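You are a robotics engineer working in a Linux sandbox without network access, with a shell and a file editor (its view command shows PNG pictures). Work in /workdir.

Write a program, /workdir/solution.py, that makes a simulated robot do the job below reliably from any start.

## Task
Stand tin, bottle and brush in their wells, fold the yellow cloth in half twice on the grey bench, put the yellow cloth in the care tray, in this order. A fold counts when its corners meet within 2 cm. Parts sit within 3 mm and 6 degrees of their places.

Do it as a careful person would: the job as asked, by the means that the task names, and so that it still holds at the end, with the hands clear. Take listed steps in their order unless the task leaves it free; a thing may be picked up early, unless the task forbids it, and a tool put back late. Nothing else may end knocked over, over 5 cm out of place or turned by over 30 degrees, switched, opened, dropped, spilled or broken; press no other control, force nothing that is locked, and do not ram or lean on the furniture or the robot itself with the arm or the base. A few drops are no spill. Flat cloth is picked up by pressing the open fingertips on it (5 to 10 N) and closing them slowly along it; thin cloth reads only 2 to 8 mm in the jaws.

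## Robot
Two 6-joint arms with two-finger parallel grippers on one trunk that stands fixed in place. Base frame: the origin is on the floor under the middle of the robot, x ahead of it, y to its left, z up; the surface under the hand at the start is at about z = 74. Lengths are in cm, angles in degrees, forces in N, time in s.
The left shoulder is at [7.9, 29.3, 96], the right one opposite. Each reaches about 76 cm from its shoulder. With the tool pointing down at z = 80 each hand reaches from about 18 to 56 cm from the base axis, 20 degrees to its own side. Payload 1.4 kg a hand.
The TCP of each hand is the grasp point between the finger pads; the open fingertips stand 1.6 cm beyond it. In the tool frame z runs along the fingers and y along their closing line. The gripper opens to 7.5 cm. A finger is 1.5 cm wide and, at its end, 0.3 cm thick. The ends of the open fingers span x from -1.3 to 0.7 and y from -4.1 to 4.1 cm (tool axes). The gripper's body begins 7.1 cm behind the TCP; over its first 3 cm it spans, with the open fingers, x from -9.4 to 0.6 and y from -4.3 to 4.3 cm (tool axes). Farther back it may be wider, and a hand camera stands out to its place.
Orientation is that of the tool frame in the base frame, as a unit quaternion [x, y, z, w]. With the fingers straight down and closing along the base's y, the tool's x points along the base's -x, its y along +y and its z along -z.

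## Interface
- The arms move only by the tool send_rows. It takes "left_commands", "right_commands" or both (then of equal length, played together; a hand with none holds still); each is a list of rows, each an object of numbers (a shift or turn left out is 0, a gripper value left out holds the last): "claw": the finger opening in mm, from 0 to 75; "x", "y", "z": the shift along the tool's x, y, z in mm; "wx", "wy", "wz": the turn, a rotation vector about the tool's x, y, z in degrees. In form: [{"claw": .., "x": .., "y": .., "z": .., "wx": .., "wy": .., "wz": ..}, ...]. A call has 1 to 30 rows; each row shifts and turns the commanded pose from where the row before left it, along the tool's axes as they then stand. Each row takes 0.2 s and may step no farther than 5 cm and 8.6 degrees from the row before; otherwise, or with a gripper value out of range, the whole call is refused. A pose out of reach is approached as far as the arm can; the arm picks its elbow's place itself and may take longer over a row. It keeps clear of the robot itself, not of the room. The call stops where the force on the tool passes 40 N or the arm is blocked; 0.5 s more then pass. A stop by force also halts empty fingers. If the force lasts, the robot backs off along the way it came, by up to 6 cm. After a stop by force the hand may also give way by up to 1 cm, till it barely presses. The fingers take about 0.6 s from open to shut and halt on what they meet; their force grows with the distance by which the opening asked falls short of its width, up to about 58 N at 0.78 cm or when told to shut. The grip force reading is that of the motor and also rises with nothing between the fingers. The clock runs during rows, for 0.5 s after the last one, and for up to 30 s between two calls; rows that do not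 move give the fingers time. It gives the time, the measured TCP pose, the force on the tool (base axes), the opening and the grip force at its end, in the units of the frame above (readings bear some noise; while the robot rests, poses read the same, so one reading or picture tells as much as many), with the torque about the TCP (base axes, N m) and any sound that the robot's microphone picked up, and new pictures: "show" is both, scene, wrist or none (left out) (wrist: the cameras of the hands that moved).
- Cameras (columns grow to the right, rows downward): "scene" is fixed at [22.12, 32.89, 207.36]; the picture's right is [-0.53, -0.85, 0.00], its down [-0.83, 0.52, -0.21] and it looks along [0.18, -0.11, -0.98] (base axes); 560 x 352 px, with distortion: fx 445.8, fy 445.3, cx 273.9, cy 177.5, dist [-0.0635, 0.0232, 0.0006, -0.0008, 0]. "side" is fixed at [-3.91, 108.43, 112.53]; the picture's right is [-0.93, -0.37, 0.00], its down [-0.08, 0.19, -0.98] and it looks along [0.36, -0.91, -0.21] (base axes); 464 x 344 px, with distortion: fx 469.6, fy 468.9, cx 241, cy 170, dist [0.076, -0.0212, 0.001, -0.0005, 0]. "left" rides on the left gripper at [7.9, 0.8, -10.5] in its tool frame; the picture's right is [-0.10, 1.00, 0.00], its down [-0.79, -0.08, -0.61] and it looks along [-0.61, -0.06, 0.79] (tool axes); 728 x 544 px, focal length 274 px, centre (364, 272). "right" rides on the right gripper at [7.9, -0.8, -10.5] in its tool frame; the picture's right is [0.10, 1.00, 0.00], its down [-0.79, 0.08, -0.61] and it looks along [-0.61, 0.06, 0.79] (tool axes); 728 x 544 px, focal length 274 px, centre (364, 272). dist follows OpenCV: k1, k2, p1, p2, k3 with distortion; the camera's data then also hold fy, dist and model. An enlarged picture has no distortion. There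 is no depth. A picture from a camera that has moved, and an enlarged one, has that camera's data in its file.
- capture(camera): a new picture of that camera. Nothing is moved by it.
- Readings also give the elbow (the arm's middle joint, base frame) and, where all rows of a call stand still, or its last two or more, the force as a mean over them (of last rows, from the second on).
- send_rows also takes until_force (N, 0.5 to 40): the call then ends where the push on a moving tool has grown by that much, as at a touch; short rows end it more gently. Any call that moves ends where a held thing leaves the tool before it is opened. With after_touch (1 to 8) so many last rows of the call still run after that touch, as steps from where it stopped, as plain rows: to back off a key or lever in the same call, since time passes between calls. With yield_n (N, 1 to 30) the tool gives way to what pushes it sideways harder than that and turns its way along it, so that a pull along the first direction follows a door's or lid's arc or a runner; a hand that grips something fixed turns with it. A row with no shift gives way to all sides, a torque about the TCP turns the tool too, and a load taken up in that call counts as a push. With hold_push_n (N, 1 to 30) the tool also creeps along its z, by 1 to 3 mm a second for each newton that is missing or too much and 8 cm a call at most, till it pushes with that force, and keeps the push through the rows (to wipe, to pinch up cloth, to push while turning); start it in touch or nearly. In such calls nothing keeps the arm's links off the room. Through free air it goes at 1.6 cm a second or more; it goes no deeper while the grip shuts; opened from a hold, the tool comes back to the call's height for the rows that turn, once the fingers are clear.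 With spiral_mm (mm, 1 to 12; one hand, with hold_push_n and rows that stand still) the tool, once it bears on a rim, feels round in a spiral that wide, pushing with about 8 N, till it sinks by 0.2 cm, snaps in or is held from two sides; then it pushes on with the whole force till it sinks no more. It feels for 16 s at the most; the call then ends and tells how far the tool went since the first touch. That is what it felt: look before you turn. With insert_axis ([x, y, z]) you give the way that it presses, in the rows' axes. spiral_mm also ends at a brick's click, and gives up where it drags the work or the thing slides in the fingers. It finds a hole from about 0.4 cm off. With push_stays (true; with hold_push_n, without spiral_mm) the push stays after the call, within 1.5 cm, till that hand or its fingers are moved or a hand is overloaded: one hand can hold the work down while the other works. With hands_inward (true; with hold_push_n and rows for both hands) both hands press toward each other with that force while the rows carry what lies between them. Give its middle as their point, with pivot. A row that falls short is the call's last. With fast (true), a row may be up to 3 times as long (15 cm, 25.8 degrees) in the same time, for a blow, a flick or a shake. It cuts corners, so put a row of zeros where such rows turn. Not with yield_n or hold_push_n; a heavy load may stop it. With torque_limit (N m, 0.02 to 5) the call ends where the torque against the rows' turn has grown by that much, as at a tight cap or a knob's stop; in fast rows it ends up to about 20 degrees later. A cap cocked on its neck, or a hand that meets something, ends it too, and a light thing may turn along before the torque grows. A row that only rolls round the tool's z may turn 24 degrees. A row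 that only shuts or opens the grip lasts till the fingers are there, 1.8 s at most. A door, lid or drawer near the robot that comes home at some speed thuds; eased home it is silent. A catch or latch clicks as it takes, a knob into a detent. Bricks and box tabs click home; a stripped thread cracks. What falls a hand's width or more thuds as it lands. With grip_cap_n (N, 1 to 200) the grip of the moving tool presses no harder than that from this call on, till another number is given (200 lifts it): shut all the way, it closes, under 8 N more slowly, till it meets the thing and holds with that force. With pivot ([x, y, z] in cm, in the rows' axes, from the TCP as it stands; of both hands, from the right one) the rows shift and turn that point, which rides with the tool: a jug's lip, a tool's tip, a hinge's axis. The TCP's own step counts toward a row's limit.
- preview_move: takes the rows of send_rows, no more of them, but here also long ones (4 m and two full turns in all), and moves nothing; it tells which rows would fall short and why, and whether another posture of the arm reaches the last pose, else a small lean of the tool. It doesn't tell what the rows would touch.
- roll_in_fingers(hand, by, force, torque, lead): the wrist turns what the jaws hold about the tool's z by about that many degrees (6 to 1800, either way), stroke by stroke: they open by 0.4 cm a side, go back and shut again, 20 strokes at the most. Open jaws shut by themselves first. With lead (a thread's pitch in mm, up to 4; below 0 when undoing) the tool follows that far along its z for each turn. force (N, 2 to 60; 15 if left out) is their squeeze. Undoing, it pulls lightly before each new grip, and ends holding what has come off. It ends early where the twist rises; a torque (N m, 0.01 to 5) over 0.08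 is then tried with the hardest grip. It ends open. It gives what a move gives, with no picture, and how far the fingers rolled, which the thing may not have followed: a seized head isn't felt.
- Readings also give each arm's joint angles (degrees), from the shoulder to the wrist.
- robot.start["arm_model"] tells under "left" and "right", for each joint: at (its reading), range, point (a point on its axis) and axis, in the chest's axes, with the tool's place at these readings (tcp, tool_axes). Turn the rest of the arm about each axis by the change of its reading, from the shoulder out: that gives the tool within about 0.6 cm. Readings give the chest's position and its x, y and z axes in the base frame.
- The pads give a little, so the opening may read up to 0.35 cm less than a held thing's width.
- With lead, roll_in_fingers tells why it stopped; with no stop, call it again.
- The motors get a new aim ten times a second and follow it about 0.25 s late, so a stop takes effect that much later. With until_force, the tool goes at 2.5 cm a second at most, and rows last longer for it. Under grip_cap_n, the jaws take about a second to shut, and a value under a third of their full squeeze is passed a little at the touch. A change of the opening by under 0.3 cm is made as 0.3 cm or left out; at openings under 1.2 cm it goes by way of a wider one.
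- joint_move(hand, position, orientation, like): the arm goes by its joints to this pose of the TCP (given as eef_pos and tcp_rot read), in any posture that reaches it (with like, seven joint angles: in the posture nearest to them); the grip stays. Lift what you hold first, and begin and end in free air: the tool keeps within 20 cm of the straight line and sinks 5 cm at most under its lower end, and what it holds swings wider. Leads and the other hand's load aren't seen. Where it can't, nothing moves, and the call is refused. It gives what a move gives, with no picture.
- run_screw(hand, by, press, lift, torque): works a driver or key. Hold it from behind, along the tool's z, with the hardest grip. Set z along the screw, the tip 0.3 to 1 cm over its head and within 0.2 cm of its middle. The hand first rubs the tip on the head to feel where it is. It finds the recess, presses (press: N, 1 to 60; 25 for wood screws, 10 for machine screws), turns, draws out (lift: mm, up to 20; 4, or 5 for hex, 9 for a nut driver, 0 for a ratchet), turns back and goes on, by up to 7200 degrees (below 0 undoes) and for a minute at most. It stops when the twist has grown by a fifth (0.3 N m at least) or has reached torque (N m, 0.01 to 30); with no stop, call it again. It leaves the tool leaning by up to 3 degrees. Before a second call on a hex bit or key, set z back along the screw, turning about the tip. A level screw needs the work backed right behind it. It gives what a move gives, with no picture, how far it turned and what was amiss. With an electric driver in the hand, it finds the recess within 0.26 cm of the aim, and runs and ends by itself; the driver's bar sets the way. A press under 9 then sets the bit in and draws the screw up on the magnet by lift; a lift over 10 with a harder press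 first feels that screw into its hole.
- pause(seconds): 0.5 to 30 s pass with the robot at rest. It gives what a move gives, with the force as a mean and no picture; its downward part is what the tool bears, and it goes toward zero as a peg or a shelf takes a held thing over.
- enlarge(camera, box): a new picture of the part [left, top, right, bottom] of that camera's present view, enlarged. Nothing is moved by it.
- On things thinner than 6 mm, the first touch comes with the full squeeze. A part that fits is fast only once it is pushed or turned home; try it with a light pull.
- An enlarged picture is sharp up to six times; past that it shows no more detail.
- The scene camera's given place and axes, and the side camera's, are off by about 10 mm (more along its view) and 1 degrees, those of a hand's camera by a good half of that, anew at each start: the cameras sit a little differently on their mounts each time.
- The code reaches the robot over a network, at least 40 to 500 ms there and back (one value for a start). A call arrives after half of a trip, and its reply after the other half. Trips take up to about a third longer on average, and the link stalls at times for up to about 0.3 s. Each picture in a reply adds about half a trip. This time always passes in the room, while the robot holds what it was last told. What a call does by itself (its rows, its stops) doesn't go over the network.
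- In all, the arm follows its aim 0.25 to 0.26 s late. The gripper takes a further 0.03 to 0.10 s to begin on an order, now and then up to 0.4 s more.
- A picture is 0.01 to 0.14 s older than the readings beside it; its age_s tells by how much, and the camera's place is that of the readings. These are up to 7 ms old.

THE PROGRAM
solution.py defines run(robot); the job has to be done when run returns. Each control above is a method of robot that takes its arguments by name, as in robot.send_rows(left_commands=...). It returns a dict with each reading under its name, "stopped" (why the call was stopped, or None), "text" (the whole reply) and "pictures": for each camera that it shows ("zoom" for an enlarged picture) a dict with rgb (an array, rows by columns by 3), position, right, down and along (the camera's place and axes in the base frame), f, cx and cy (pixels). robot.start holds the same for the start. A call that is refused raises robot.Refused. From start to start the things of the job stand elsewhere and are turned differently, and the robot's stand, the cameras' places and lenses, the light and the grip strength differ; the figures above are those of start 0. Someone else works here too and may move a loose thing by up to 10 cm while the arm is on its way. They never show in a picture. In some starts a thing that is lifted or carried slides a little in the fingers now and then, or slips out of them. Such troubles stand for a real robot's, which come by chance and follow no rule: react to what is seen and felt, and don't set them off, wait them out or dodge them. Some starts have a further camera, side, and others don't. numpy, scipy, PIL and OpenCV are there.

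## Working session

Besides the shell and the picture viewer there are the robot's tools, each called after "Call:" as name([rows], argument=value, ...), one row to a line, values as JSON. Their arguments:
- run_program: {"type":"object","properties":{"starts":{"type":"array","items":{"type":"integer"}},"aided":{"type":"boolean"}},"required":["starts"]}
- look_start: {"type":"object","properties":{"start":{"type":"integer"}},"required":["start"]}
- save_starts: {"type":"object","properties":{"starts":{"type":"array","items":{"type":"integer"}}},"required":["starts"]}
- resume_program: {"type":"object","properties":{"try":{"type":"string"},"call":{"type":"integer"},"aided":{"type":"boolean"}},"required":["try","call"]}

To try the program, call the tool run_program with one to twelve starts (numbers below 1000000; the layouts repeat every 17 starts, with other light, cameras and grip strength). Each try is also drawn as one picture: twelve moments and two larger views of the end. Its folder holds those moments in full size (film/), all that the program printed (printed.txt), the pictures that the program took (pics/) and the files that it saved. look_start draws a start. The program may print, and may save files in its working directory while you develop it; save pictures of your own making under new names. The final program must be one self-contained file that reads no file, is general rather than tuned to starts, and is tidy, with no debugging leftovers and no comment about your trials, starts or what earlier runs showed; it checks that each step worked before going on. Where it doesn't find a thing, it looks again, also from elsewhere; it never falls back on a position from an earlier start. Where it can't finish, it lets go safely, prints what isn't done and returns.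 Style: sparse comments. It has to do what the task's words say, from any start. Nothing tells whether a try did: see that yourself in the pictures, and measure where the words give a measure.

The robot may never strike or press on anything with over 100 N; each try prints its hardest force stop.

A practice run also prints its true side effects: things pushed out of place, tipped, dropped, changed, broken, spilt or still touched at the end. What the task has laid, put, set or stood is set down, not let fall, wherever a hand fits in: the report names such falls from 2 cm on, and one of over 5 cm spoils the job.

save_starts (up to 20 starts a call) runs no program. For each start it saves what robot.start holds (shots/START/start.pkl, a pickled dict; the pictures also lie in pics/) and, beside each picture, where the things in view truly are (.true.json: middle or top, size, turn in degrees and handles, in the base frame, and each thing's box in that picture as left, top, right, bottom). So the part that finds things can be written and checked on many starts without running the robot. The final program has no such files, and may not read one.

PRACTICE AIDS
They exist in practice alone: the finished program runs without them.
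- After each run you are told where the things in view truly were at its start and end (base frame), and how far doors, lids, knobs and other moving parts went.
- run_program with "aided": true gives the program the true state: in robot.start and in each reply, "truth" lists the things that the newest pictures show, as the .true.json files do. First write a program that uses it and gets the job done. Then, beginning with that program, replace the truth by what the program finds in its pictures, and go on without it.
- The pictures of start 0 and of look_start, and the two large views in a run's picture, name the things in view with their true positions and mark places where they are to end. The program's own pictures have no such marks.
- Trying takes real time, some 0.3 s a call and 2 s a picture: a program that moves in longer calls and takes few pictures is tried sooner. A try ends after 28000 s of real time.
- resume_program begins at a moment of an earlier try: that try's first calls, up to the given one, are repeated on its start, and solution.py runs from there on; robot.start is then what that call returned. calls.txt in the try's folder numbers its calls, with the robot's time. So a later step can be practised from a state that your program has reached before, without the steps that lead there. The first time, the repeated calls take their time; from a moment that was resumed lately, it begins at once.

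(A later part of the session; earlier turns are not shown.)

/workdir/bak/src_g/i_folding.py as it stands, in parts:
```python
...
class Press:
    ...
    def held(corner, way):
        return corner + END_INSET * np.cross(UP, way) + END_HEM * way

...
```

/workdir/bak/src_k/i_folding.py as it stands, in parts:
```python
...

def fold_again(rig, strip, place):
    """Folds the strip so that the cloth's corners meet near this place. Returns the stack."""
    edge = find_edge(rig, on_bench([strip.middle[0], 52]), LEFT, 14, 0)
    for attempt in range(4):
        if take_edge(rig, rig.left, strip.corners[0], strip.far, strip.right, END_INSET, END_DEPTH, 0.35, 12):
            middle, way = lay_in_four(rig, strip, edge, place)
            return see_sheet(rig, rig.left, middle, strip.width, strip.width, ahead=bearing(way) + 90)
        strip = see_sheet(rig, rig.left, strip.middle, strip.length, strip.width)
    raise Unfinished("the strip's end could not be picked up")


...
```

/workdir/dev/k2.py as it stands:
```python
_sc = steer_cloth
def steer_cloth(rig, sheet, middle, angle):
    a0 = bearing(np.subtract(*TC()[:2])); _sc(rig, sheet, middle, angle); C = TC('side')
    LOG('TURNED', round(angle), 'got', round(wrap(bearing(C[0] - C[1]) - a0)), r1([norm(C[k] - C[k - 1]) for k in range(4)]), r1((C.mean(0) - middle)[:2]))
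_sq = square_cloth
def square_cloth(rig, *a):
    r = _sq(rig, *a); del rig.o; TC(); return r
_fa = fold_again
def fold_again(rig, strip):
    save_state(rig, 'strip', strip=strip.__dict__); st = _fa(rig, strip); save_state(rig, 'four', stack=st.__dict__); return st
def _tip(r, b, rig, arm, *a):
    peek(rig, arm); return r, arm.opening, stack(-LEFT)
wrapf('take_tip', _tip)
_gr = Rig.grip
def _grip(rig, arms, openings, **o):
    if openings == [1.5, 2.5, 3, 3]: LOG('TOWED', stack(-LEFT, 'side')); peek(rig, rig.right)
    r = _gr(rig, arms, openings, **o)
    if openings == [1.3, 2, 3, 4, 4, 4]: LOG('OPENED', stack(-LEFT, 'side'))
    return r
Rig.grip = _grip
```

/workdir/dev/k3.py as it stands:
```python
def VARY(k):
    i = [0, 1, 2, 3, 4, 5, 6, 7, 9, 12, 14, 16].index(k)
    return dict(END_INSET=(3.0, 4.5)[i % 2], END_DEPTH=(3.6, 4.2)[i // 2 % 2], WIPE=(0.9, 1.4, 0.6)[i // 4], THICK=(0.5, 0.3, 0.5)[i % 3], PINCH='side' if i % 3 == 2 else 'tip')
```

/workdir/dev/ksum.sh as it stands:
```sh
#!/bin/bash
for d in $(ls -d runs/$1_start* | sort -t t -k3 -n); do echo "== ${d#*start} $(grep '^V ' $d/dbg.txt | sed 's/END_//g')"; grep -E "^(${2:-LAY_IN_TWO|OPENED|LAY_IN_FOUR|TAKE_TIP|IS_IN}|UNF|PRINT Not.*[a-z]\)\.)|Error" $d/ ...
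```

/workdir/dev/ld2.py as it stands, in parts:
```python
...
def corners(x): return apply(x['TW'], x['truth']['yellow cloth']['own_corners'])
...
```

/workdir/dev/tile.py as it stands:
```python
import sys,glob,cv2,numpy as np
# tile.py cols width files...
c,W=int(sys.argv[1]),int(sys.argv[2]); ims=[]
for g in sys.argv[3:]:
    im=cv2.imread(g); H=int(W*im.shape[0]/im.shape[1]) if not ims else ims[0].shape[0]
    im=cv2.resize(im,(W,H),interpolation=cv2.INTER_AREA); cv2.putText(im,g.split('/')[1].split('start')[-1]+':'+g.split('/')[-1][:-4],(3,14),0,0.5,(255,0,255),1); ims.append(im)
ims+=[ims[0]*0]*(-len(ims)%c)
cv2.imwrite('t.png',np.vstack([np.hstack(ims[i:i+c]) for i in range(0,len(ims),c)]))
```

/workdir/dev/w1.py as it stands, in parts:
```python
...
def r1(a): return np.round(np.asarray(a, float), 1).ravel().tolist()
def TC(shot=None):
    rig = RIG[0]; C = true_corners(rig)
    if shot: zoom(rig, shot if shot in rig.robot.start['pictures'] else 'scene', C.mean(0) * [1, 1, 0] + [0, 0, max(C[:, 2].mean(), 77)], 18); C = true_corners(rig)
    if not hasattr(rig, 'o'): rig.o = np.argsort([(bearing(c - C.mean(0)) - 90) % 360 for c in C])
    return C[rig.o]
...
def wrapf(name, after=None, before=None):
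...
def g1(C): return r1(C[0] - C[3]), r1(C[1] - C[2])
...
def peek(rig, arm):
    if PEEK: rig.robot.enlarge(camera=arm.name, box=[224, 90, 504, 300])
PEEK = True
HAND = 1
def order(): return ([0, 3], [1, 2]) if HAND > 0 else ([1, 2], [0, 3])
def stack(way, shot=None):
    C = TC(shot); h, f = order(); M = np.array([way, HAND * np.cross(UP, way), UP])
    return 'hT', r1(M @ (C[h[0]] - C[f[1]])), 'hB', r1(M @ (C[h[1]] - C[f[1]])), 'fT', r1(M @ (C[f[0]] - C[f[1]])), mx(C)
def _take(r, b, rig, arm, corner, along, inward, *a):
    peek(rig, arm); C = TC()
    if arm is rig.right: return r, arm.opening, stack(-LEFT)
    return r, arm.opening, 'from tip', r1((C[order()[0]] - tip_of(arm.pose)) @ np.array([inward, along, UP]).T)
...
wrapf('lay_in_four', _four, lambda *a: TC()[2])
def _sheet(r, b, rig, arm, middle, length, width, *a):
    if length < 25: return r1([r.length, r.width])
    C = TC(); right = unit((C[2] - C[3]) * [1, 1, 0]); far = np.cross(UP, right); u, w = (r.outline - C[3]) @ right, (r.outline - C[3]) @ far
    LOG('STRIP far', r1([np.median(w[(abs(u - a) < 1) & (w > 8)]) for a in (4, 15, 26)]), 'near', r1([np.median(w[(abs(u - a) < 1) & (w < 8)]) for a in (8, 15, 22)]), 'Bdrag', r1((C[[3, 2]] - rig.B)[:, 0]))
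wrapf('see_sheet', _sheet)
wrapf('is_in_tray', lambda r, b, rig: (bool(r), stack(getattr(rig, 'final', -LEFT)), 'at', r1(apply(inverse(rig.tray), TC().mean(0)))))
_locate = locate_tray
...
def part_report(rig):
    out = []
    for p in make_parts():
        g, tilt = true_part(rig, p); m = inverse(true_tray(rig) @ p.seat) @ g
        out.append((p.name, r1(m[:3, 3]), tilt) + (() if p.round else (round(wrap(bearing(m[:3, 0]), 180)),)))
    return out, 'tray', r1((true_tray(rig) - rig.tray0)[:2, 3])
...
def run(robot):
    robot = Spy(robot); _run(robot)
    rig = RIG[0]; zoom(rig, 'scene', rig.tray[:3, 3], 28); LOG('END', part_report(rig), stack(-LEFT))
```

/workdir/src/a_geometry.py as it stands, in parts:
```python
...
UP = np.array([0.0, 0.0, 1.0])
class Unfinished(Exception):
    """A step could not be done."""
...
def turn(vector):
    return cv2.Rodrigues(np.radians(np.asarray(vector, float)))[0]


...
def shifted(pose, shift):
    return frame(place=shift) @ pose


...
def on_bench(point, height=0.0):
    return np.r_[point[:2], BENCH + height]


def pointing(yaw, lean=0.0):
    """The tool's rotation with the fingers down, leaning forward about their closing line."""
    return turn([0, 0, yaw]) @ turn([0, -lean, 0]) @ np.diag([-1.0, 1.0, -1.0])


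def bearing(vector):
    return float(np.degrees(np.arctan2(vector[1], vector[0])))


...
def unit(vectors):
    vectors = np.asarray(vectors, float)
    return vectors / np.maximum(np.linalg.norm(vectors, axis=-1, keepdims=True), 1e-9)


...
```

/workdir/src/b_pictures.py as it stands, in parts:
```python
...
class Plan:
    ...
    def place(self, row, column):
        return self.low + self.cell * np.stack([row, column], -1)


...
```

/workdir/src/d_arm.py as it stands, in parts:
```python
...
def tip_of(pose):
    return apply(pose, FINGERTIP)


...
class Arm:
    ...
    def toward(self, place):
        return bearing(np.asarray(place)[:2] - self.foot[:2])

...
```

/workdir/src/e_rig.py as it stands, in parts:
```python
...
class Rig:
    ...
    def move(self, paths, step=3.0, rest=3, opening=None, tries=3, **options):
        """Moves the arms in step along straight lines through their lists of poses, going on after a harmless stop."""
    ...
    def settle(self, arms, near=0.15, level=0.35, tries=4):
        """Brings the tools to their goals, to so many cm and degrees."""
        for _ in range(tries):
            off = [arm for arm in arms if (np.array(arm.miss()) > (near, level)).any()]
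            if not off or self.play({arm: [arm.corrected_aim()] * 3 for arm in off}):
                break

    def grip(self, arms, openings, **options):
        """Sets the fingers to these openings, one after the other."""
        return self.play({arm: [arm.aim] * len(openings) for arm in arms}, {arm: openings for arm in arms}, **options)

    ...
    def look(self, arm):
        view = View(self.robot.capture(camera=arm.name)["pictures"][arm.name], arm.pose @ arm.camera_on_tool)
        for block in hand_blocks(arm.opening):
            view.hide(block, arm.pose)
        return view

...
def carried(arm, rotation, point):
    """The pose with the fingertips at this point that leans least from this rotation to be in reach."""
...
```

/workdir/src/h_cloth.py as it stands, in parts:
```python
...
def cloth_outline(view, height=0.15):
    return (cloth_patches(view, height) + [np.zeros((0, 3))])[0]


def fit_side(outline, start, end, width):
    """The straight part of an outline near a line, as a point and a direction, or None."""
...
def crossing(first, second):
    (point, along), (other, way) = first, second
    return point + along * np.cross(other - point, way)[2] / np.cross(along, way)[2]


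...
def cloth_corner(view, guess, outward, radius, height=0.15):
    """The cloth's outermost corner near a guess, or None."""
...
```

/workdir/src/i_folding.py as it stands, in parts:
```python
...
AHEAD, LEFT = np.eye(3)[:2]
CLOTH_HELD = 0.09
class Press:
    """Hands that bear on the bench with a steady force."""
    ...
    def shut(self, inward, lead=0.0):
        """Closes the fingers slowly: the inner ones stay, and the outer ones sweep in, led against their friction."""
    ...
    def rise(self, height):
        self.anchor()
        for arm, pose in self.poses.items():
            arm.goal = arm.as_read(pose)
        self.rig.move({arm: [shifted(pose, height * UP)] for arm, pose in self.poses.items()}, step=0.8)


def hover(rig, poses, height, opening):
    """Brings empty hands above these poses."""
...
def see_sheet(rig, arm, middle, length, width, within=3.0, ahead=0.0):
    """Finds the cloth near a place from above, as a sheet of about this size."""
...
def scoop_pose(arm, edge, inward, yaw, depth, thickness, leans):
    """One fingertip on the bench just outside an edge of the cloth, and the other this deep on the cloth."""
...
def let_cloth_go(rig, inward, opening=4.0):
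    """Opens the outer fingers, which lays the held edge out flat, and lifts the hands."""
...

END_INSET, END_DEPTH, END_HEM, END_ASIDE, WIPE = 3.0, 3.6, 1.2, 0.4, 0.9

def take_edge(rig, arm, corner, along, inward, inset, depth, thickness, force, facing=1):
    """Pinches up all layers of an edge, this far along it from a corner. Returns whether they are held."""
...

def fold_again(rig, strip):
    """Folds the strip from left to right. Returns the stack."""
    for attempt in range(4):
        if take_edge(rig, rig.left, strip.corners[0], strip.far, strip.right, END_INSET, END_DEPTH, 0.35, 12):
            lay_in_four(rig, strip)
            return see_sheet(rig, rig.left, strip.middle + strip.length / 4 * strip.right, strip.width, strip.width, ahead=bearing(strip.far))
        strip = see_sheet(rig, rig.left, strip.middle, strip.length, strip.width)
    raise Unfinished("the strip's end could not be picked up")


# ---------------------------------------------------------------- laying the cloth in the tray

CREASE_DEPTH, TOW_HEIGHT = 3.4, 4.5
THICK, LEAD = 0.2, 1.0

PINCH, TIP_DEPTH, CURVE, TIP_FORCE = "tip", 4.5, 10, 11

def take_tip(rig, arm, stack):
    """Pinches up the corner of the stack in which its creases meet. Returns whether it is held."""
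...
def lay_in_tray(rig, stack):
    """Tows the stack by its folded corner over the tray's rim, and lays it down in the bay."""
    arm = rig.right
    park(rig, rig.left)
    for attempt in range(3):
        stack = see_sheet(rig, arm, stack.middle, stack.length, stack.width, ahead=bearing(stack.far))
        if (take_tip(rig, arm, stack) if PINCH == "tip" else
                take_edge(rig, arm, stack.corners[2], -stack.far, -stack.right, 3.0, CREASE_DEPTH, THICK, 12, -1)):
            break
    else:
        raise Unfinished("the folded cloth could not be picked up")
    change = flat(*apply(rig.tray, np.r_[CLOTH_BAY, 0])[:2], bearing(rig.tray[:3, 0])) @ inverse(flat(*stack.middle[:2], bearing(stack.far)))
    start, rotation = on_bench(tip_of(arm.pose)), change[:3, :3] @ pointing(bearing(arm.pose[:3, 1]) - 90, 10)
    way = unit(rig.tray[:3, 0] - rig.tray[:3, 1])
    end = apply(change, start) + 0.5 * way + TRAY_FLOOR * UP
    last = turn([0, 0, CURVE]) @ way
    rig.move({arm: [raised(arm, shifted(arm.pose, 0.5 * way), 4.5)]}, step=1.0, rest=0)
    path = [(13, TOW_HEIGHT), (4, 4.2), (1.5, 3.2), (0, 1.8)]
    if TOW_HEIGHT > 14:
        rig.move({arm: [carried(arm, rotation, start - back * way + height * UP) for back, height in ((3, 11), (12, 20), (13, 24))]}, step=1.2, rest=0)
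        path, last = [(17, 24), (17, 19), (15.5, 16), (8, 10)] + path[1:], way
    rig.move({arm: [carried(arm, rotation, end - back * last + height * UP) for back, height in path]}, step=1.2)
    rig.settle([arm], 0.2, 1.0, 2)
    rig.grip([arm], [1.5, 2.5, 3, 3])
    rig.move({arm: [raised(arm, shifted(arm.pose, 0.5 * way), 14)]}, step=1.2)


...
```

```bash
cd /workdir; cp -r src bak/src_l; python3 - <<'E'
s=open('src/i_folding.py').read()
a=s.index('END_INSET, END_DEPTH, END_HEM'); b=s.index('# ---------------------------------------------------------------- laying the cloth in the tray')
new='''END_INSET, END_DEPTH, END_HEM, END_ASIDE, WIPE = 6.0, 3.6, 0.5, -0.3, 1.1
END_YAW, END_ROLL, PAT_RIDGES, PAT_TIPS, PAT_DEPTH = 20, 30, 1, 1, 0.6


def pat(rig, arm, points, thickness):
    """Presses wrinkles flat at these points with the shut fingertips."""
    poses = [carried(arm, pointing(arm.toward(point)), on_bench(point, thickness)) for point in points]
    hover(rig, {arm: poses[0]}, 4, 0)
    for pose in poses:
        rig.move({arm: [shifted(pose, 2.5 * UP)]})
        rig.settle([arm], 0.25, 1.0, 1)
        rig.move({arm: [shifted(pose, height * UP) for height in (-PAT_DEPTH, -PAT_DEPTH, -PAT_DEPTH, 2.5)]}, step=0.7, rest=0)
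    rig.move({arm: [shifted(poses[-1], 6 * UP)]}, rest=0)


def take_end(rig, arm, strip):
    """Pinches up both layers of the strip's right end. Returns whether they are held."""
    corner, along, inward = strip.corners[1], strip.far, -strip.right

    def scoop():
        return scoop_pose(arm, corner + END_INSET * along, inward, bearing(along), END_DEPTH, 0.35, range(0, 41, 5))

    hover(rig, {arm: scoop()}, 4, END_DEPTH + 0.7)
    rig.settle([arm], 0.2, 0.7, 2)
    view = rig.look(arm)
    seen = cloth_corner(view, corner, -unit(inward + along), 3, 0.3)
    corner = corner if seen is None else seen
    point = corner + END_INSET * along
    side = fit_side(cloth_outline(view, 0.3), point - 4 * along, point + 4 * along, 2)
    if side:
        corner = corner + crossing(side, (point, inward)) - point
    elif seen is None:
        return False
    press = Press(rig, {arm: scoop()}, 12)
    press.shut({arm: inward}, LEAD)
    press.rise(3)
    if arm.opening < CLOTH_HELD:
        let_cloth_go(rig, {arm: inward})
        return False
    return True


def lay_in_four(rig, strip, draw):
    """Draws the strip this far by its held end, lays that end on the other one, and smooths it out."""
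    arm, corner, far, half = rig.left, strip.corners[0], strip.far, strip.length / 2

    def follow(path, **options):
        way = np.cross(UP, far)
        rig.move({arm: [carried(arm, turn(-share * END_ROLL * far) @ pointing(bearing(far) + share * END_YAW),
                                corner + (END_INSET + END_ASIDE) * far + (out - half) * way + height * UP)
                        for out, height, share in path]}, **options)

    follow([(-10.5, 6.5, 0.5), (-7.5, 10, 0.5)], step=1.2, rest=0)
    corner = corner + draw * strip.right
    follow([(-7, 10, 1), (-5.5, 11, 1)], step=1.2, rest=0)
    for path, radius in (([(0, 12.8, 1)], 5), ([(4, 11.8, 1), (7, 8.6, 1)], 2)):
        follow(path, step=1.2)
        view, way = rig.look(arm), np.cross(UP, far)
        seen = cloth_corner(view, corner, unit(way - far), radius, 0.3)
        corner = corner if seen is None else seen
        side = fit_side(cloth_outline(view, 0.3), corner, corner + 13 * far, radius / 2)
        if side and seen is not None:
            far = side[1]
            corner = corner + (side[0] - corner) @ np.cross(UP, far) * np.cross(UP, far)
    last = half - END_DEPTH - END_HEM
    follow([(last - 1.5, 4, 0.5), (last, 2.5, 0)], step=1.0)
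    rig.settle([arm], 0.15, 1.0, 2)
    rig.grip([arm], [1.3, 2, 3, 4, 4, 4])
    follow([(last, WIPE, 0), (last + 7, WIPE, 0), (last + 8, 7, 0)], step=0.8)
    return corner, far


def fold_again(rig, strip, place):
    """Folds the strip from right to left, with the crease at this place. Returns the stack."""
    if PAT_RIDGES:
        pat(rig, rig.left, [corner + 2.3 * strip.far + 2 * side * strip.right for corner, side in zip(strip.corners, (1, -1))], 0.25)
    for attempt in range(4):
        if take_end(rig, rig.left, strip):
            corner, far = lay_in_four(rig, strip, (place - strip.middle) @ strip.right)
            inward = far + np.cross(far, UP)
            if PAT_TIPS:
                pat(rig, rig.left, [corner + 0.9 * inward], 0.5)
            return see_sheet(rig, rig.left, corner + strip.width / 2 * inward, strip.width, strip.width, ahead=bearing(far))
        strip = see_sheet(rig, rig.left, strip.middle, strip.length, strip.width)
    raise Unfinished("the strip's end could not be picked up")


'''
s=s[:a]+new+s[b:]
s=s.replace('''        if (take_tip(rig, arm, stack) if PINCH == "tip" else
                take_edge(rig, arm, stack.corners[2], -stack.far, -stack.right, 3.0, CREASE_DEPTH, THICK, 12, -1)):
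''','''        if take_tip(rig, arm, stack):
''').replace('CREASE_DEPTH, TOW_HEIGHT = 3.4, 4.5','TOW_HEIGHT = 4.5').replace('PINCH, TIP_DEPTH, CURVE, TIP_FORCE = "tip", 4.5, 10, 11','TIP_DEPTH, CURVE, TIP_FORCE = 4.5, 10, 11')
a=s.index('    if TOW_HEIGHT > 14:'); b=s.index('    rig.move({arm: [carried(arm, rotation, end - back * last')
s=s[:a]+s[b:]
open('src/i_folding.py','w').write(s)
s=open('src/j_job.py').read()
s=s.replace('fold_again(rig, strip)','fold_again(rig, strip, corner + LEFT)')
open('src/j_job.py','w').write(s)
s=open('dev/w1.py').read()
s=s.replace('HAND = 1\n','HAND = -1\n')
a=s.index('def _take(r'); b=s.index('def _sheet(')
s=s[:a]+'''def _take(r, b, rig, arm, strip):
    peek(rig, arm); C = TC()
    return r, arm.opening, 'from tip', r1((C[order()[0]] - tip_of(arm.pose)) @ np.array([-strip.right, strip.far, UP]).T)
wrapf('take_end', _take)
def _four(r, b, rig, strip, draw):
    peek(rig, rig.left); s = stack(LEFT, 'side'); return s, 'corner', r1((r[0] - TC()[3])[:2]), 'dir %.0f' % bearing(r[1]), 'drawn', r1(draw), r1((TC()[3] - b)[:2])
wrapf('lay_in_four', _four, lambda *a: TC()[3])
def _pat(r, b, rig, arm, pts, th):
    peek(rig, arm); return g1(TC()) if th < 0.4 else stack(LEFT, 'side')
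wrapf('pat', _pat)
'''+s[b:]
s=s.replace("stack(getattr(rig, 'final', -LEFT))","stack(LEFT)").replace("part_report(rig), stack(-LEFT)","part_report(rig), stack(LEFT)")
open('dev/w1.py','w').write(s)
s=open('dev/k2.py').read()
s=s.replace('-LEFT','LEFT').replace('def fold_again(rig, strip):','def fold_again(rig, strip, place):').replace("strip=strip.__dict__); st = _fa(rig, strip)","strip=strip.__dict__, place=place); st = _fa(rig, strip, place)")
open('dev/k2.py','w').write(s)
open('dev/k3.py','w').write('''def VARY(k):
    i = [0, 1, 2, 3, 4, 5, 6, 7, 9, 12, 14, 16].index(k)
    return dict(END_INSET=(6.0, 7.2)[i % 2], PAT_RIDGES=i // 2 % 2, END_YAW=(20, 0, 35)[i // 4])
''')
E
dev/build.sh dev/dbg.py dev/w1.py dev/nop.py dev/k2.py dev/k3.py; python3 -c "import solution"
```

```text
(no output)
```

Call:
run_program(starts=[0,1,2,3,4,5,6,7,9,12,14,16], aided=true)

```text
start 0: the program ran to its end; ended at 296 s after 237 calls; force stops 0; side effects: none; picture: runs/058_start0/film.png
truly, at the start (base frame, cm): green wax tin middle [28.4, 0.7, 75.2], turned -108.0 degrees; wooden polishing brush middle [29.3, -17.4, 75.4], turned 47.0 degrees; leather cream bottle middle [30.2, -25.4, 77.4], turned -87.0 degrees; yellow cloth middle [41.6, 27.6, 74.1], its own corners [[28.5, 45.5, 74.1], [23.9, 15.6, 74.1], [53.9, 10.4, 74.1], [58.4, 40.3, 74.1]], 100% lying open; grey bench top [63.8, 0.3, 74.0], turned -90.0 degrees; care tray top [47.5, -7.0, 74.6], turned -90.0 degrees; wooden care tray middle [47.5, -14.2, 75.2], turned -90.0 degrees
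truly, at the end (base frame, cm): green wax tin middle [28.4, 0.7, 75.2], turned -108.0 degrees; wooden polishing brush middle [29.3, -17.4, 75.4], turned 47.0 degrees; leather cream bottle middle [30.2, -25.4, 77.4], turned -87.0 degrees; yellow cloth middle [47.6, -6.3, 75.8], its own corners [[41.5, 0.7, 74.6], [40.2, -0.6, 75.5], [40.0, 0.1, 74.1], [40.3, -0.5, 74.6]], 24% lying open; grey bench top [63.8, 0.3, 74.0], turned -90.0 degrees; care tray top [48.5, -14.2, 74.6], turned -89.0 degrees; wooden care tray middle [48.7, -21.4, 75.2], turned -89.0 degrees

start 1: the program ran to its end; ended at 314 s after 225 calls; force stops 0; side effects: none; picture: runs/058_start1/film.png
truly, at the start (base frame, cm): green wax tin middle [38.7, -9.0, 75.2], turned -86.0 degrees; wooden polishing brush middle [40.3, -30.0, 75.4], turned 2.0 degrees; leather cream bottle middle [38.3, -39.3, 77.4], turned -66.0 degrees; yellow cloth middle [53.2, 15.3, 74.1], its own corners [[37.3, 30.7, 74.1], [37.8, 0.5, 74.1], [68.2, 0.4, 74.1], [67.6, 30.7, 74.1]], 100% lying open; grey bench top [73.7, -9.7, 74.0], turned -90.0 degrees; care tray top [57.5, -17.0, 74.6], turned -90.0 degrees; wooden care tray middle [57.5, -24.2, 75.2], turned -90.0 degrees
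truly, at the end (base frame, cm): green wax tin middle [38.7, -9.0, 75.2], turned -86.0 degrees; wooden polishing brush middle [40.3, -30.0, 75.4], turned 2.0 degrees; leather cream bottle middle [38.3, -39.3, 77.4], turned -66.0 degrees; yellow cloth middle [58.4, -16.8, 75.1], its own corners [[52.3, -7.5, 75.1], [52.6, -9.4, 75.2], [50.7, -10.6, 74.7], [50.6, -11.1, 74.9]], 26% lying open; grey bench top [73.7, -9.7, 74.0], turned -90.0 degrees; care tray top [57.5, -17.0, 74.6], turned -90.0 degrees; glue brush middle [14.2, 70.6, 76.3], turned -170.0 degrees; white charger middle [27.7, 81.8, 86.6], turned -90.0 degrees; glue-caked board middle [-8.3, 79.6, 77.0], turned -179.0 degrees; wooden care tray middle [57.5, -24.2, 75.2], turned -90.0 degrees

start 2: the program ran to its end; ended at 359 s after 232 calls; force stops 0; side effects: none; picture: runs/058_start2/film.png
truly, at the start (base frame, cm): green wax tin middle [35.9, -5.9, 75.2], turned -87.0 degrees; wooden polishing brush middle [34.9, -18.1, 75.4], turned 150.0 degrees; leather cream bottle middle [33.8, -34.1, 77.4], turned -108.0 degrees; yellow cloth middle [53.1, 21.5, 74.1], its own corners [[38.0, 37.8, 74.1], [36.9, 7.5, 74.1], [67.3, 5.8, 74.1], [68.4, 36.1, 74.1]], 100% lying open; grey bench top [68.7, -4.7, 74.0], turned -90.0 degrees; care tray top [52.5, -12.0, 74.6], turned -90.0 degrees; wooden care tray middle [52.5, -19.2, 75.2], turned -90.0 degrees
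truly, at the end (base frame, cm): green wax tin middle [35.9, -5.9, 75.2], turned -87.0 degrees; wooden polishing brush middle [34.9, -18.1, 75.4], turned 150.0 degrees; leather cream bottle middle [33.8, -34.1, 77.4], turned -108.0 degrees; yellow cloth middle [53.4, -10.5, 75.1], its own corners [[47.9, -1.9, 76.4], [47.4, -3.6, 75.9], [46.0, -3.5, 74.7], [45.6, -3.9, 74.7]], 27% lying open; grey bench top [68.7, -4.7, 74.0], turned -90.0 degrees; care tray top [52.5, -12.0, 74.6], turned -90.0 degrees; glue brush middle [9.2, 75.6, 76.3], turned -170.0 degrees; white charger middle [22.7, 86.8, 86.6], turned -90.0 degrees; wooden care tray middle [52.5, -19.2, 75.2], turned -90.0 degrees
truly, parts that move: brown mailer right front ear turns from 90 (shut) to 0 (open) degrees: -0 at the start, -0 to -0 on the way, -0 at the end; brown mailer front wall turns from 90 (shut) to 0 (open) degrees: 0 at the start, 0 to 0 on the way, 0 at the end; brown mailer right outer wall turns from 90 (shut) to 0 (open) degrees: -0 at the start, -0 to -0 on the way, -0 at the end; brown mailer right inner wall turns from 90 (shut) to 0 (open) degrees: 0 at the start, 0 to 0 on the way, 0 at the end

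start 3: the program ran to its end; ended at 359 s after 240 calls; force stops 0; side effects: none; picture: runs/058_start3/film.png
truly, at the start (base frame, cm): green wax tin middle [37.1, -15.5, 75.2], turned -101.0 degrees; wooden polishing brush middle [39.1, -28.6, 75.4], turned -126.0 degrees; leather cream bottle middle [42.6, -36.1, 77.4], turned -73.0 degrees; yellow cloth middle [54.0, 18.8, 74.1], its own corners [[37.0, 33.1, 74.1], [39.7, 2.9, 74.1], [70.0, 5.0, 74.1], [67.3, 35.2, 74.1]], 100% lying open; grey bench top [73.7, -9.7, 74.0], turned -90.0 degrees; care tray top [57.5, -17.0, 74.6], turned -90.0 degrees; wooden care tray middle [57.5, -24.2, 75.2], turned -90.0 degrees
truly, at the end (base frame, cm): green wax tin middle [37.1, -15.5, 75.2], turned -101.0 degrees; wooden polishing brush middle [39.1, -28.6, 75.4], turned -126.0 degrees; leather cream bottle middle [42.6, -36.1, 77.4], turned -73.0 degrees; yellow cloth middle [58.2, -15.9, 75.2], its own corners [[54.1, -6.4, 77.5], [56.5, -14.8, 75.3], [51.8, -8.3, 74.7], [51.7, -9.0, 74.9]], 27% lying open; grey bench top [73.7, -9.7, 74.0], turned -90.0 degrees; care tray top [57.5, -17.0, 74.6], turned -90.0 degrees; glue brush middle [14.2, 70.6, 76.3], turned -170.0 degrees; white charger middle [27.7, 81.8, 86.6], turned -90.0 degrees; crusted glue pot middle [-8.1, 79.6, 81.3], turned 180.0 degrees; glue-caked board middle [-8.3, 79.6, 77.0], turned -179.0 degrees; wooden care tray middle [57.5, -24.2, 75.2], turned -90.0 degrees

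start 4: the program ran to its end; ended at 356 s after 233 calls; force stops 0; side effects: none; picture: runs/058_start4/film.png
truly, at the start (base frame, cm): green wax tin middle [39.8, -11.7, 75.2], turned -80.0 degrees; wooden polishing brush middle [40.3, -25.4, 75.4], turned -136.0 degrees; leather cream bottle middle [42.4, -36.7, 77.4], turned -73.0 degrees; yellow cloth middle [53.2, 19.4, 74.1], its own corners [[37.5, 35.1, 74.1], [37.6, 4.8, 74.1], [67.9, 4.3, 74.1], [67.9, 34.5, 74.1]], 100% lying open; grey bench top [73.7, -9.7, 74.0], turned -90.0 degrees; care tray top [57.5, -17.0, 74.6], turned -90.0 degrees; wooden care tray middle [57.5, -24.2, 75.2], turned -90.0 degrees
truly, at the end (base frame, cm): green wax tin middle [39.8, -11.7, 75.2], turned -80.0 degrees; wooden polishing brush middle [40.3, -25.4, 75.4], turned -136.0 degrees; leather cream bottle middle [42.4, -36.7, 77.4], turned -73.0 degrees; yellow cloth middle [59.5, -16.9, 75.1], its own corners [[53.2, -9.6, 75.4], [52.9, -11.1, 75.5], [53.4, -7.7, 74.7], [54.7, -7.8, 75.0]], 29% lying open; grey bench top [73.7, -9.7, 74.0], turned -90.0 degrees; care tray top [57.5, -17.0, 74.6], turned -90.0 degrees; glue brush middle [14.2, 70.6, 76.3], turned -170.0 degrees; white charger middle [27.7, 81.8, 86.6], turned -90.0 degrees; crusted glue pot middle [-8.1, 79.6, 81.3], turned 180.0 degrees; wooden care tray middle [57.5, -24.2, 75.2], turned -90.0 degrees; glue-caked board middle [-8.3, 79.6, 77.0], turned -179.0 degrees

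start 5: the program ran to its end; ended at 302 s after 231 calls; force stops 0; side effects: none; picture: runs/058_start5/film.png
truly, at the start (base frame, cm): green wax tin middle [39.3, -16.3, 75.2], turned -105.0 degrees; wooden polishing brush middle [40.0, -29.9, 75.4], turned 47.0 degrees; leather cream bottle middle [40.9, -39.4, 77.4], turned -84.0 degrees; yellow cloth middle [54.2, 11.4, 74.1], its own corners [[38.5, 27.0, 74.1], [38.6, -3.2, 74.1], [69.0, -3.7, 74.1], [68.9, 26.6, 74.1]], 100% lying open; grey bench top [73.7, -9.7, 74.0], turned -90.0 degrees; care tray top [57.5, -17.0, 74.6], turned -90.0 degrees
truly, at the end (base frame, cm): green wax tin middle [39.3, -16.3, 75.2], turned -105.0 degrees; wooden polishing brush middle [40.0, -29.9, 75.4], turned 47.0 degrees; leather cream bottle middle [40.9, -39.4, 77.4], turned -84.0 degrees; yellow cloth middle [58.8, -16.0, 75.2], its own corners [[53.7, -7.1, 75.7], [54.4, -9.0, 76.1], [52.1, -8.0, 74.7], [52.2, -8.7, 74.9]], 26% lying open; grey bench top [73.7, -9.7, 74.0], turned -90.0 degrees; care tray top [57.5, -17.0, 74.6], turned -90.0 degrees; glue brush middle [14.2, 70.6, 76.3], turned -170.0 degrees; white charger middle [27.7, 81.8, 86.6], turned -90.0 degrees; crusted glue pot middle [-8.1, 79.6, 81.3], turned 180.0 degrees; glue-caked board middle [-8.3, 79.6, 77.0], turned -179.0 degrees

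start 6: the program ran to its end; ended at 292 s after 203 calls; force stops 0; side effects: none; picture: runs/058_start6/film.png
truly, at the start (base frame, cm): green wax tin middle [35.3, -5.2, 75.2], turned -113.0 degrees; wooden polishing brush middle [34.1, -18.5, 75.4], turned -114.0 degrees; leather cream bottle middle [36.0, -28.0, 77.4], turned -86.0 degrees; yellow cloth middle [53.0, 25.0, 74.1], its own corners [[33.6, 35.8, 74.1], [42.0, 6.7, 74.1], [71.3, 14.5, 74.1], [63.0, 43.6, 74.1]], 100% lying open; grey bench top [68.8, 0.3, 74.0], turned -90.0 degrees; care tray top [52.5, -7.0, 74.6], turned -90.0 degrees; wooden care tray middle [52.5, -14.2, 75.2], turned -90.0 degrees
truly, at the end (base frame, cm): green wax tin middle [35.3, -5.2, 75.2], turned -113.0 degrees; wooden polishing brush middle [34.1, -18.5, 75.4], turned -114.0 degrees; leather cream bottle middle [36.0, -28.0, 77.4], turned -86.0 degrees; yellow cloth middle [39.9, 23.1, 74.9], its own corners [[36.5, 32.6, 74.2], [35.5, 23.3, 77.1], [31.8, 28.1, 74.1], [32.2, 27.9, 74.3]], 26% lying open; grey bench top [68.8, 0.3, 74.0], turned -90.0 degrees; care tray top [52.5, -7.0, 74.6], turned -90.0 degrees

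start 7: the program ran to its end; ended at 322 s after 247 calls; force stops 0; side effects: none; picture: runs/058_start7/film.png
truly, at the start (base frame, cm): green wax tin middle [39.6, -16.5, 75.2], turned -90.0 degrees; wooden polishing brush middle [39.1, -28.1, 75.4], turned 129.0 degrees; leather cream bottle middle [39.2, -36.9, 77.4], turned -101.0 degrees; yellow cloth middle [55.9, 14.1, 74.1], its own corners [[36.8, 25.4, 74.1], [44.4, -3.9, 74.1], [74.0, 3.2, 74.1], [66.4, 32.5, 74.1]], 100% lying open; grey bench top [73.7, -9.7, 74.0], turned -90.0 degrees; care tray top [57.5, -17.0, 74.6], turned -90.0 degrees
truly, at the end (base frame, cm): green wax tin middle [39.6, -16.5, 75.2], turned -90.0 degrees; wooden polishing brush middle [39.1, -28.1, 75.4], turned 129.0 degrees; leather cream bottle middle [39.2, -36.9, 77.4], turned -101.0 degrees; yellow cloth middle [58.7, -15.1, 75.1], its own corners [[50.9, -7.9, 75.4], [50.8, -9.4, 75.5], [50.0, -9.6, 74.7], [50.1, -10.1, 74.9]], 27% lying open; grey bench top [73.7, -9.7, 74.0], turned -90.0 degrees; care tray top [57.5, -17.0, 74.6], turned -90.0 degrees; glue brush middle [14.2, 70.6, 76.3], turned -170.0 degrees; white charger middle [27.7, 81.8, 86.6], turned -90.0 degrees; crusted glue pot middle [-8.1, 79.6, 81.3], turned 180.0 degrees; glue-caked board middle [-8.3, 79.6, 77.0], turned -179.0 degrees; wooden care tray middle [57.5, -24.2, 75.2], turned -90.0 degrees

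start 9: the program ran to its end; ended at 364 s after 227 calls; force stops 0; side effects: none; picture: runs/058_start9/film.png
truly, at the start (base frame, cm): green wax tin middle [27.8, -16.7, 75.2], turned -108.0 degrees; wooden polishing brush middle [30.3, -30.4, 75.4], turned 147.0 degrees; leather cream bottle middle [28.3, -40.7, 77.4], turned -88.0 degrees; yellow cloth middle [46.8, 11.5, 74.1], its own corners [[34.3, 29.8, 74.1], [28.7, 0.1, 74.1], [58.5, -6.1, 74.1], [64.0, 23.6, 74.1]], 100% lying open; grey bench top [63.7, -14.7, 74.0], turned -90.0 degrees; care tray top [47.5, -22.0, 74.6], turned -90.0 degrees; wooden care tray middle [47.5, -29.2, 75.2], turned -90.0 degrees
truly, at the end (base frame, cm): green wax tin middle [27.8, -16.7, 75.2], turned -108.0 degrees; wooden polishing brush middle [30.3, -30.4, 75.4], turned 147.0 degrees; leather cream bottle middle [28.3, -40.7, 77.4], turned -88.0 degrees; yellow cloth middle [47.9, -21.3, 75.2], its own corners [[41.8, -12.5, 75.8], [41.7, -14.5, 76.0], [41.6, -13.7, 74.7], [41.4, -13.7, 74.9]], 26% lying open; grey bench top [63.7, -14.7, 74.0], turned -90.0 degrees; care tray top [47.5, -22.0, 74.6], turned -90.0 degrees; glue brush middle [4.2, 65.6, 76.3], turned -170.0 degrees; wooden care tray middle [47.5, -29.2, 75.2], turned -90.0 degrees; crusted glue pot middle [-18.1, 74.6, 81.3], turned 180.0 degrees; glue-caked board middle [-18.3, 74.6, 77.0], turned -179.0 degrees; thread spool middle [15.4, 93.3, 79.6], turned 180.0 degrees

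start 12: the program ran to its end; ended at 323 s after 220 calls; force stops 0; side effects: none; picture: runs/058_start12/film.png
truly, at the start (base frame, cm): green wax tin middle [28.6, -11.1, 75.2], turned -91.0 degrees; wooden polishing brush middle [27.0, -20.4, 75.4], turned -164.0 degrees; leather cream bottle middle [27.4, -34.0, 77.4], turned -68.0 degrees; yellow cloth middle [40.5, 13.2, 74.1], its own corners [[24.7, 28.8, 74.1], [25.0, -1.5, 74.1], [55.3, -1.8, 74.1], [55.1, 28.5, 74.1]], 100% lying open; grey bench top [63.7, -9.7, 74.0], turned -90.0 degrees; care tray top [47.5, -17.0, 74.6], turned -90.0 degrees; wooden care tray middle [47.5, -24.2, 75.2], turned -90.0 degrees
truly, at the end (base frame, cm): green wax tin middle [28.6, -11.1, 75.2], turned -91.0 degrees; wooden polishing brush middle [27.0, -20.4, 75.4], turned -164.0 degrees; leather cream bottle middle [27.4, -34.0, 77.4], turned -68.0 degrees; yellow cloth middle [47.3, -16.8, 75.1], its own corners [[41.6, -7.4, 75.5], [41.1, -8.6, 75.7], [40.3, -10.3, 74.7], [40.0, -10.3, 74.8]], 27% lying open; grey bench top [63.7, -9.7, 74.0], turned -90.0 degrees; care tray top [47.5, -17.0, 74.6], turned -90.0 degrees; white charger middle [17.7, 81.8, 86.6], turned -90.0 degrees; wooden care tray middle [47.5, -24.2, 75.2], turned -90.0 degrees

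start 14: the program ran to its end; ended at 394 s after 231 calls; force stops 0; side effects: none; picture: runs/058_start14/film.png
truly, at the start (base frame, cm): green wax tin middle [34.4, -5.9, 75.2], turned -117.0 degrees; wooden polishing brush middle [36.1, -17.8, 75.4], turned -19.0 degrees; leather cream bottle middle [37.7, -32.2, 77.4], turned -96.0 degrees; yellow cloth middle [48.2, 19.6, 74.1], its own corners [[31.8, 34.5, 74.1], [33.3, 4.3, 74.1], [63.7, 5.2, 74.1], [62.1, 35.5, 74.1]], 100% lying open; grey bench top [68.7, -4.7, 74.0], turned -90.0 degrees; care tray top [52.5, -12.0, 74.6], turned -90.0 degrees; wooden care tray middle [52.5, -19.2, 75.2], turned -90.0 degrees
truly, at the end (base frame, cm): green wax tin middle [34.4, -5.9, 75.2], turned -117.0 degrees; wooden polishing brush middle [36.1, -17.8, 75.4], turned -19.0 degrees; leather cream bottle middle [37.7, -32.2, 77.4], turned -96.0 degrees; yellow cloth middle [54.0, -11.5, 75.2], its own corners [[48.9, -1.9, 75.1], [47.0, -4.1, 75.9], [48.3, -3.7, 74.7], [48.3, -4.3, 74.9]], 27% lying open; grey bench top [68.7, -4.7, 74.0], turned -90.0 degrees; care tray top [52.5, -12.0, 74.6], turned -90.0 degrees; glue brush middle [9.2, 75.6, 76.3], turned -170.0 degrees; white charger middle [22.7, 86.8, 86.6], turned -90.0 degrees; wooden care tray middle [52.5, -19.2, 75.2], turned -90.0 degrees

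start 16: the program ran to its end; ended at 404 s after 248 calls; force stops 0; side effects: none; picture: runs/058_start16/film.png
truly, at the start (base frame, cm): green wax tin middle [40.1, -14.1, 75.2], turned -82.0 degrees; wooden polishing brush middle [39.8, -29.2, 75.4], turned -110.0 degrees; leather cream bottle middle [41.8, -39.3, 77.4], turned -67.0 degrees; yellow cloth middle [57.4, 11.6, 74.1], its own corners [[41.8, 27.4, 74.1], [41.7, -2.9, 74.1], [72.0, -3.6, 74.1], [72.2, 26.6, 74.1]], 100% lying open; grey bench top [73.7, -14.7, 74.0], turned -90.0 degrees; care tray top [57.5, -22.0, 74.6], turned -90.0 degrees; wooden care tray middle [57.5, -29.2, 75.2], turned -90.0 degrees
truly, at the end (base frame, cm): green wax tin middle [40.1, -14.1, 75.2], turned -82.0 degrees; wooden polishing brush middle [39.8, -29.2, 75.4], turned -110.0 degrees; leather cream bottle middle [41.8, -39.3, 77.4], turned -67.0 degrees; yellow cloth middle [57.6, -22.7, 75.2], its own corners [[50.2, -14.7, 75.4], [50.2, -16.9, 75.7], [49.7, -17.6, 74.7], [49.1, -17.3, 74.8]], 26% lying open; grey bench top [73.7, -14.7, 74.0], turned -90.0 degrees; care tray top [57.5, -22.0, 74.6], turned -90.0 degrees; wooden care tray middle [57.5, -29.2, 75.2], turned -90.0 degrees
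```

```bash
cd /workdir; dev/ksum.sh 058 "LAY_IN_TWO|PAT|OPENED|LAY_IN_FOUR|TAKE_TIP|IS_IN"; cat dev/after2.py
```

```text
== 0 V INSET=6.0 PAT_RIDGES=0 YAW=20
TWO 0.8 -0.3 0.6 0.1 0.2 0.2
OPENED hT -1.2 0.5 4.4 hB -7.9 3.5 0.5 fT -0.5 0.4 0.4 max 8.7
FOUR hT 1.0 -0.2 0.8 hB -1.1 -1.3 0.6 fT -0.5 0.2 0.2 max 2.4 corner -0.5 -0.7 dir 7 drawn 13.8 -1.9 -12.2
PAT hT 1.0 -0.2 0.7 hB -1.1 -1.2 0.5 fT -0.5 0.2 0.2 max 2.3
TIP False 5.23 hT 1.0 -0.2 0.7 hB -1.1 -1.2 0.5 fT -0.5 0.2 0.2 max 2.3
TIP 0.34 hT 1.0 0.9 0.8 hB -0.9 -0.1 0.7 fT -0.5 0.2 0.2 max 2.1
TRAY False hT 0.6 1.5 0.5 hB -0.7 0.2 1.4 fT -0.6 0.3 0.5 max 2.0 at -7.8 21.6 0.7
PRINT Not done put the cloth in the tray the cloth does not lie within the tray.
== 1 V INSET=7.2 PAT_RIDGES=0 YAW=20
TWO 0.6 -0.3 0.4 0.6 -0.0 0.2
OPENED hT 3.0 2.7 2.5 hB -12.1 8.3 1.6 fT -0.4 0.3 0.3 max 16.1
FOUR hT 3.6 2.0 1.2 hB -10.7 9.2 1.4 fT -0.3 0.2 0.2 max 16.0 corner 0.5 -4.3 dir 2 drawn 14.4 -1.1 -7.3
PAT hT 3.6 1.9 1.0 hB -10.7 9.2 1.4 fT -0.4 -0.0 0.2 max 16.1
TIP 0.23 hT 3.4 2.1 1.0 hB -8.9 7.5 5.1 fT -0.4 -0.0 0.2 max 14.0
TRAY hT 3.1 1.6 0.4 hB 1.2 1.9 0.5 fT -0.5 -0.1 0.2 max 4.0 at -6.0 14.5 1.0
== 2 V INSET=6.0 PAT_RIDGES=1 YAW=20
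TWO 0.4 -0.6 0.3 0.5 -0.1 0.1
PAT -0.4 -0.7 0.0 0.0 -0.1 0.2
OPENED hT 2.0 0.7 0.9 hB 0.6 0.4 0.9 fT -0.7 -0.5 0.0 max 3.1
FOUR hT 2.0 0.7 0.8 hB 0.6 0.3 0.9 fT -0.7 -0.5 0.0 max 3.1 corner -0.1 -0.4 dir 5 drawn 14.5 -2.0 -13.0
PAT hT 2.0 0.7 0.8 hB 0.6 0.3 0.9 fT -0.7 -0.5 0.0 max 3.1
TIP 0.2 hT 2.2 0.6 0.7 hB 0.8 0.3 0.9 fT -0.6 -0.5 0.0 max 3.1
TRAY hT 1.6 1.9 1.7 hB -0.1 1.4 1.2 fT -0.4 -0.4 0.0 max 3.5 at -5.8 16.0 1.4
== 3 V INSET=7.2 PAT_RIDGES=1 YAW=20
TWO 0.8 -0.0 0.3 0.1 0.3 0.2
PAT 0.1 -0.1 0.2 -0.4 0.3 0.0
OPENED hT 2.8 3.8 2.8 hB -8.2 3.5 0.6 fT -0.4 -0.0 0.2 max 11.2
FOUR hT 3.4 2.4 0.9 hB -6.0 5.3 0.5 fT -0.4 -0.0 0.2 max 9.8 corner -0.1 -0.2 dir 2 drawn 14.7 -0.5 -11.8
PAT hT 3.4 2.4 0.9 hB -6.0 5.3 0.5 fT -0.4 -0.0 0.2 max 9.8
TIP 0.31 hT 2.9 3.1 0.9 hB -6.8 4.3 0.7 fT -0.4 -0.1 0.2 max 9.8
TRAY False hT 1.9 2.3 2.8 hB -6.5 4.7 0.6 fT -0.7 -0.1 0.2 max 9.0 at -4.0 14.6 1.6
PRINT Not done put the cloth in the tray the cloth does not lie within the tray.
== 4 V INSET=6.0 PAT_RIDGES=0 YAW=0
TWO 1.6 0.0 1.2 -0.1 1.1 0.1
OPENED hT -1.6 0.5 1.5 hB -2.7 0.8 1.3 fT -0.1 1.4 0.6 max 3.1
FOUR hT -1.7 -0.3 0.3 hB -2.5 -0.4 0.7 fT -0.1 1.4 0.3 max 3.1 corner 0.4 -2.7 dir -1 drawn 15.2 -1.1 -11.6
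PAT hT -1.7 -0.3 0.3 hB -2.5 -0.3 0.7 fT -0.1 1.4 0.2 max 3.0
TIP 0.32 hT -1.6 -0.3 0.3 hB -2.5 -0.4 0.6 fT -0.1 1.4 0.1 max 3.1
TRAY hT -1.9 -0.2 0.7 hB -3.4 -0.4 0.8 fT -0.1 1.3 0.3 max 3.8 at -4.0 15.1 1.2
== 5 V INSET=7.2 PAT_RIDGES=0 YAW=0
TWO 0.9 -0.4 0.3 0.0 0.3 0.3
OPENED hT 1.4 3.5 1.2 hB -0.9 2.5 1.5 fT -0.5 0.6 0.2 max 4.0
FOUR hT 1.8 2.3 1.2 hB -0.2 2.1 1.8 fT -0.4 0.5 0.2 max 3.2 corner 1.6 -3.7 dir 5 drawn 14.9 -1.9 -8.5
PAT hT 1.7 2.2 1.1 hB -0.3 2.0 1.6 fT -0.6 0.3 0.2 max 3.1
TIP 0.36 hT 1.3 2.3 1.1 hB -0.5 2.3 1.4 fT -0.6 0.1 0.2 max 3.0
TRAY hT 0.9 1.6 1.0 hB -1.0 2.3 1.4 fT -0.7 0.1 0.2 max 2.9 at -4.4 16.0 1.4
== 6 V INSET=6.0 PAT_RIDGES=1 YAW=0
TWO 0.7 -0.3 0.2 0.2 0.4 0.2
PAT 0.4 -0.3 0.2 -0.2 0.3 0.1
OPENED hT 2.9 5.0 3.7 hB -6.9 3.6 0.7 fT -0.3 0.4 0.2 max 10.3
FOUR hT 4.5 4.7 0.1 hB -4.7 3.6 3.3 fT -0.2 0.4 0.2 max 9.8 corner 0.8 -4.1 dir 8 drawn 13.7 -0.2 -8.1
PAT hT 4.5 4.7 0.1 hB -4.8 3.7 3.0 fT -0.2 0.4 0.2 max 9.8
PRINT Not done put the cloth in the tray the cloth was not seen lying as it should.
== 7 V INSET=7.2 PAT_RIDGES=1 YAW=0
TWO 0.5 -0.5 0.4 0.7 0.1 0.3
PAT 0.0 -0.6 0.2 -0.1 0.1 0.1
OPENED hT 1.8 0.5 0.3 hB 0.4 0.4 0.7 fT -0.5 0.1 0.2 max 2.3
FOUR hT 1.8 0.5 0.3 hB 0.5 0.3 0.7 fT -0.5 0.1 0.2 max 2.3 corner 0.1 -0.8 dir 2 drawn 15.0 -1.0 -11.5
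PAT hT 1.8 0.5 0.3 hB 0.5 0.3 0.7 fT -0.5 0.1 0.2 max 2.3
TIP False 5.26 hT 1.8 0.5 0.3 hB 0.5 0.3 0.7 fT -0.5 0.1 0.2 max 2.3
TIP 0.41 hT 2.0 0.4 0.4 hB 0.7 0.5 0.7 fT -0.5 0.1 0.2 max 2.5
TRAY hT 1.7 0.9 0.7 hB 0.2 0.8 0.8 fT -0.5 0.1 0.2 max 2.4 at -7.0 15.0 1.1
== 9 V INSET=6.0 PAT_RIDGES=0 YAW=35
TWO 0.5 -0.1 0.5 0.1 0.4 0.3
OPENED hT 1.1 0.3 1.9 hB -1.7 2.0 3.4 fT -0.1 0.0 0.2 max 4.3
FOUR hT 1.2 0.3 1.6 hB -0.5 0.8 1.4 fT -0.1 -0.1 0.1 max 2.0 corner -0.3 0.1 dir 8 drawn 14.7 -2.4 -13.1
PAT hT 1.2 0.1 1.2 hB -0.5 0.8 1.1 fT -0.1 -0.1 0.1 max 1.8
TIP 0.46 hT 1.2 0.1 1.2 hB -0.4 0.7 1.1 fT -0.2 -0.1 0.1 max 1.8
TRAY hT 1.2 0.2 1.1 hB -0.8 0.1 1.3 fT -0.0 -0.2 0.2 max 2.0 at -5.9 15.6 1.3
== 12 V INSET=7.2 PAT_RIDGES=0 YAW=35
TWO 0.4 -0.4 0.4 0.8 -0.1 0.2
OPENED hT 2.6 1.2 1.3 hB -4.9 6.6 0.4 fT -0.5 -0.4 0.0 max 9.4
FOUR hT 2.6 1.0 1.0 hB 1.5 0.5 1.3 fT -0.5 -0.4 0.0 max 3.5 corner -0.0 -0.9 dir 5 drawn 14.7 -2.3 -15.0
PAT hT 2.6 0.9 0.7 hB 1.5 0.4 0.9 fT -0.6 -0.5 0.0 max 3.6
TIP 0.3 hT 2.7 1.0 0.8 hB 1.6 0.5 1.0 fT -0.5 -0.6 0.0 max 3.7
TRAY hT 2.9 1.3 0.8 hB 1.7 0.8 1.0 fT -0.0 -0.3 0.1 max 3.4 at -6.8 15.0 1.2
== 14 V INSET=6.0 PAT_RIDGES=1 YAW=35
TWO 0.1 -0.7 0.2 0.7 -0.2 0.1
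PAT -0.4 -0.8 0.0 0.3 -0.3 0.1
OPENED hT 1.8 0.3 1.2 hB -6.0 2.4 1.8 fT -0.9 -0.3 0.0 max 8.1
FOUR hT 1.9 0.2 0.7 hB -5.7 2.9 1.6 fT -0.8 -0.4 0.0 max 8.1 corner 0.7 -4.9 dir 12 drawn 13.9 -4.3 -10.0
PAT hT 1.9 0.2 0.7 hB -5.7 2.9 1.6 fT -0.8 -0.4 0.0 max 8.1
TIP 0.42 hT 2.0 0.0 0.6 hB -6.2 2.4 1.2 fT -0.8 -0.5 0.1 max 8.6
TRAY hT 1.8 0.6 0.4 hB -0.4 -1.3 1.2 fT -0.6 -0.0 0.2 max 3.0 at -4.4 15.7 1.2
== 16 V INSET=7.2 PAT_RIDGES=1 YAW=35
TWO -0.2 -0.3 0.3 0.3 0.2 0.3
PAT -0.5 -0.3 0.0 -0.3 0.3 0.1
OPENED hT -4.5 -0.4 1.5 hB -8.4 2.5 0.6 fT -0.4 -0.5 0.0 max 8.8
FOUR hT 1.8 0.8 1.1 hB -7.3 4.1 0.4 fT -0.4 -0.6 0.0 max 9.7 corner -0.8 -2.0 dir 4 drawn 14.2 -1.3 -9.9
PAT hT 1.7 0.9 1.1 hB -7.2 3.9 0.4 fT -0.4 -0.7 0.0 max 9.4
TIP 0.22 hT 2.0 0.6 1.1 hB -6.5 5.0 0.4 fT -0.4 -0.6 0.0 max 9.6
TRAY hT 2.9 0.5 0.7 hB 0.7 0.5 1.0 fT 0.3 -0.6 0.1 max 3.0 at -7.7 12.6 1.1
import sys,glob,re,subprocess
# after2.py run starts tag:offset,... cols width : zoom pictures by their order in the log
run,starts,spec,cols,w=sys.argv[1:6]; fs=[]
for s in starts.split(','):
    d=f'runs/{run}_start{s}'; z=sorted(glob.glob(d+'/pics/*_zoom.png')); n=0; at={}
    for l in open(d+'/dbg.txt'):
        if ' enlarge ' in l: n+=1
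        elif not l.startswith(' '): at.setdefault(l.split(' ')[0],[]).append(n-1)
    for t in spec.split(','):
        t,k,o=(t.split(':')+['0','0'])[:3]
        try: fs.append(z[at[t][int(k)]+int(o)])
        except Exception: fs.append(z[0])
subprocess.run(['python3','dev/tile.py',cols,w]+fs)
```

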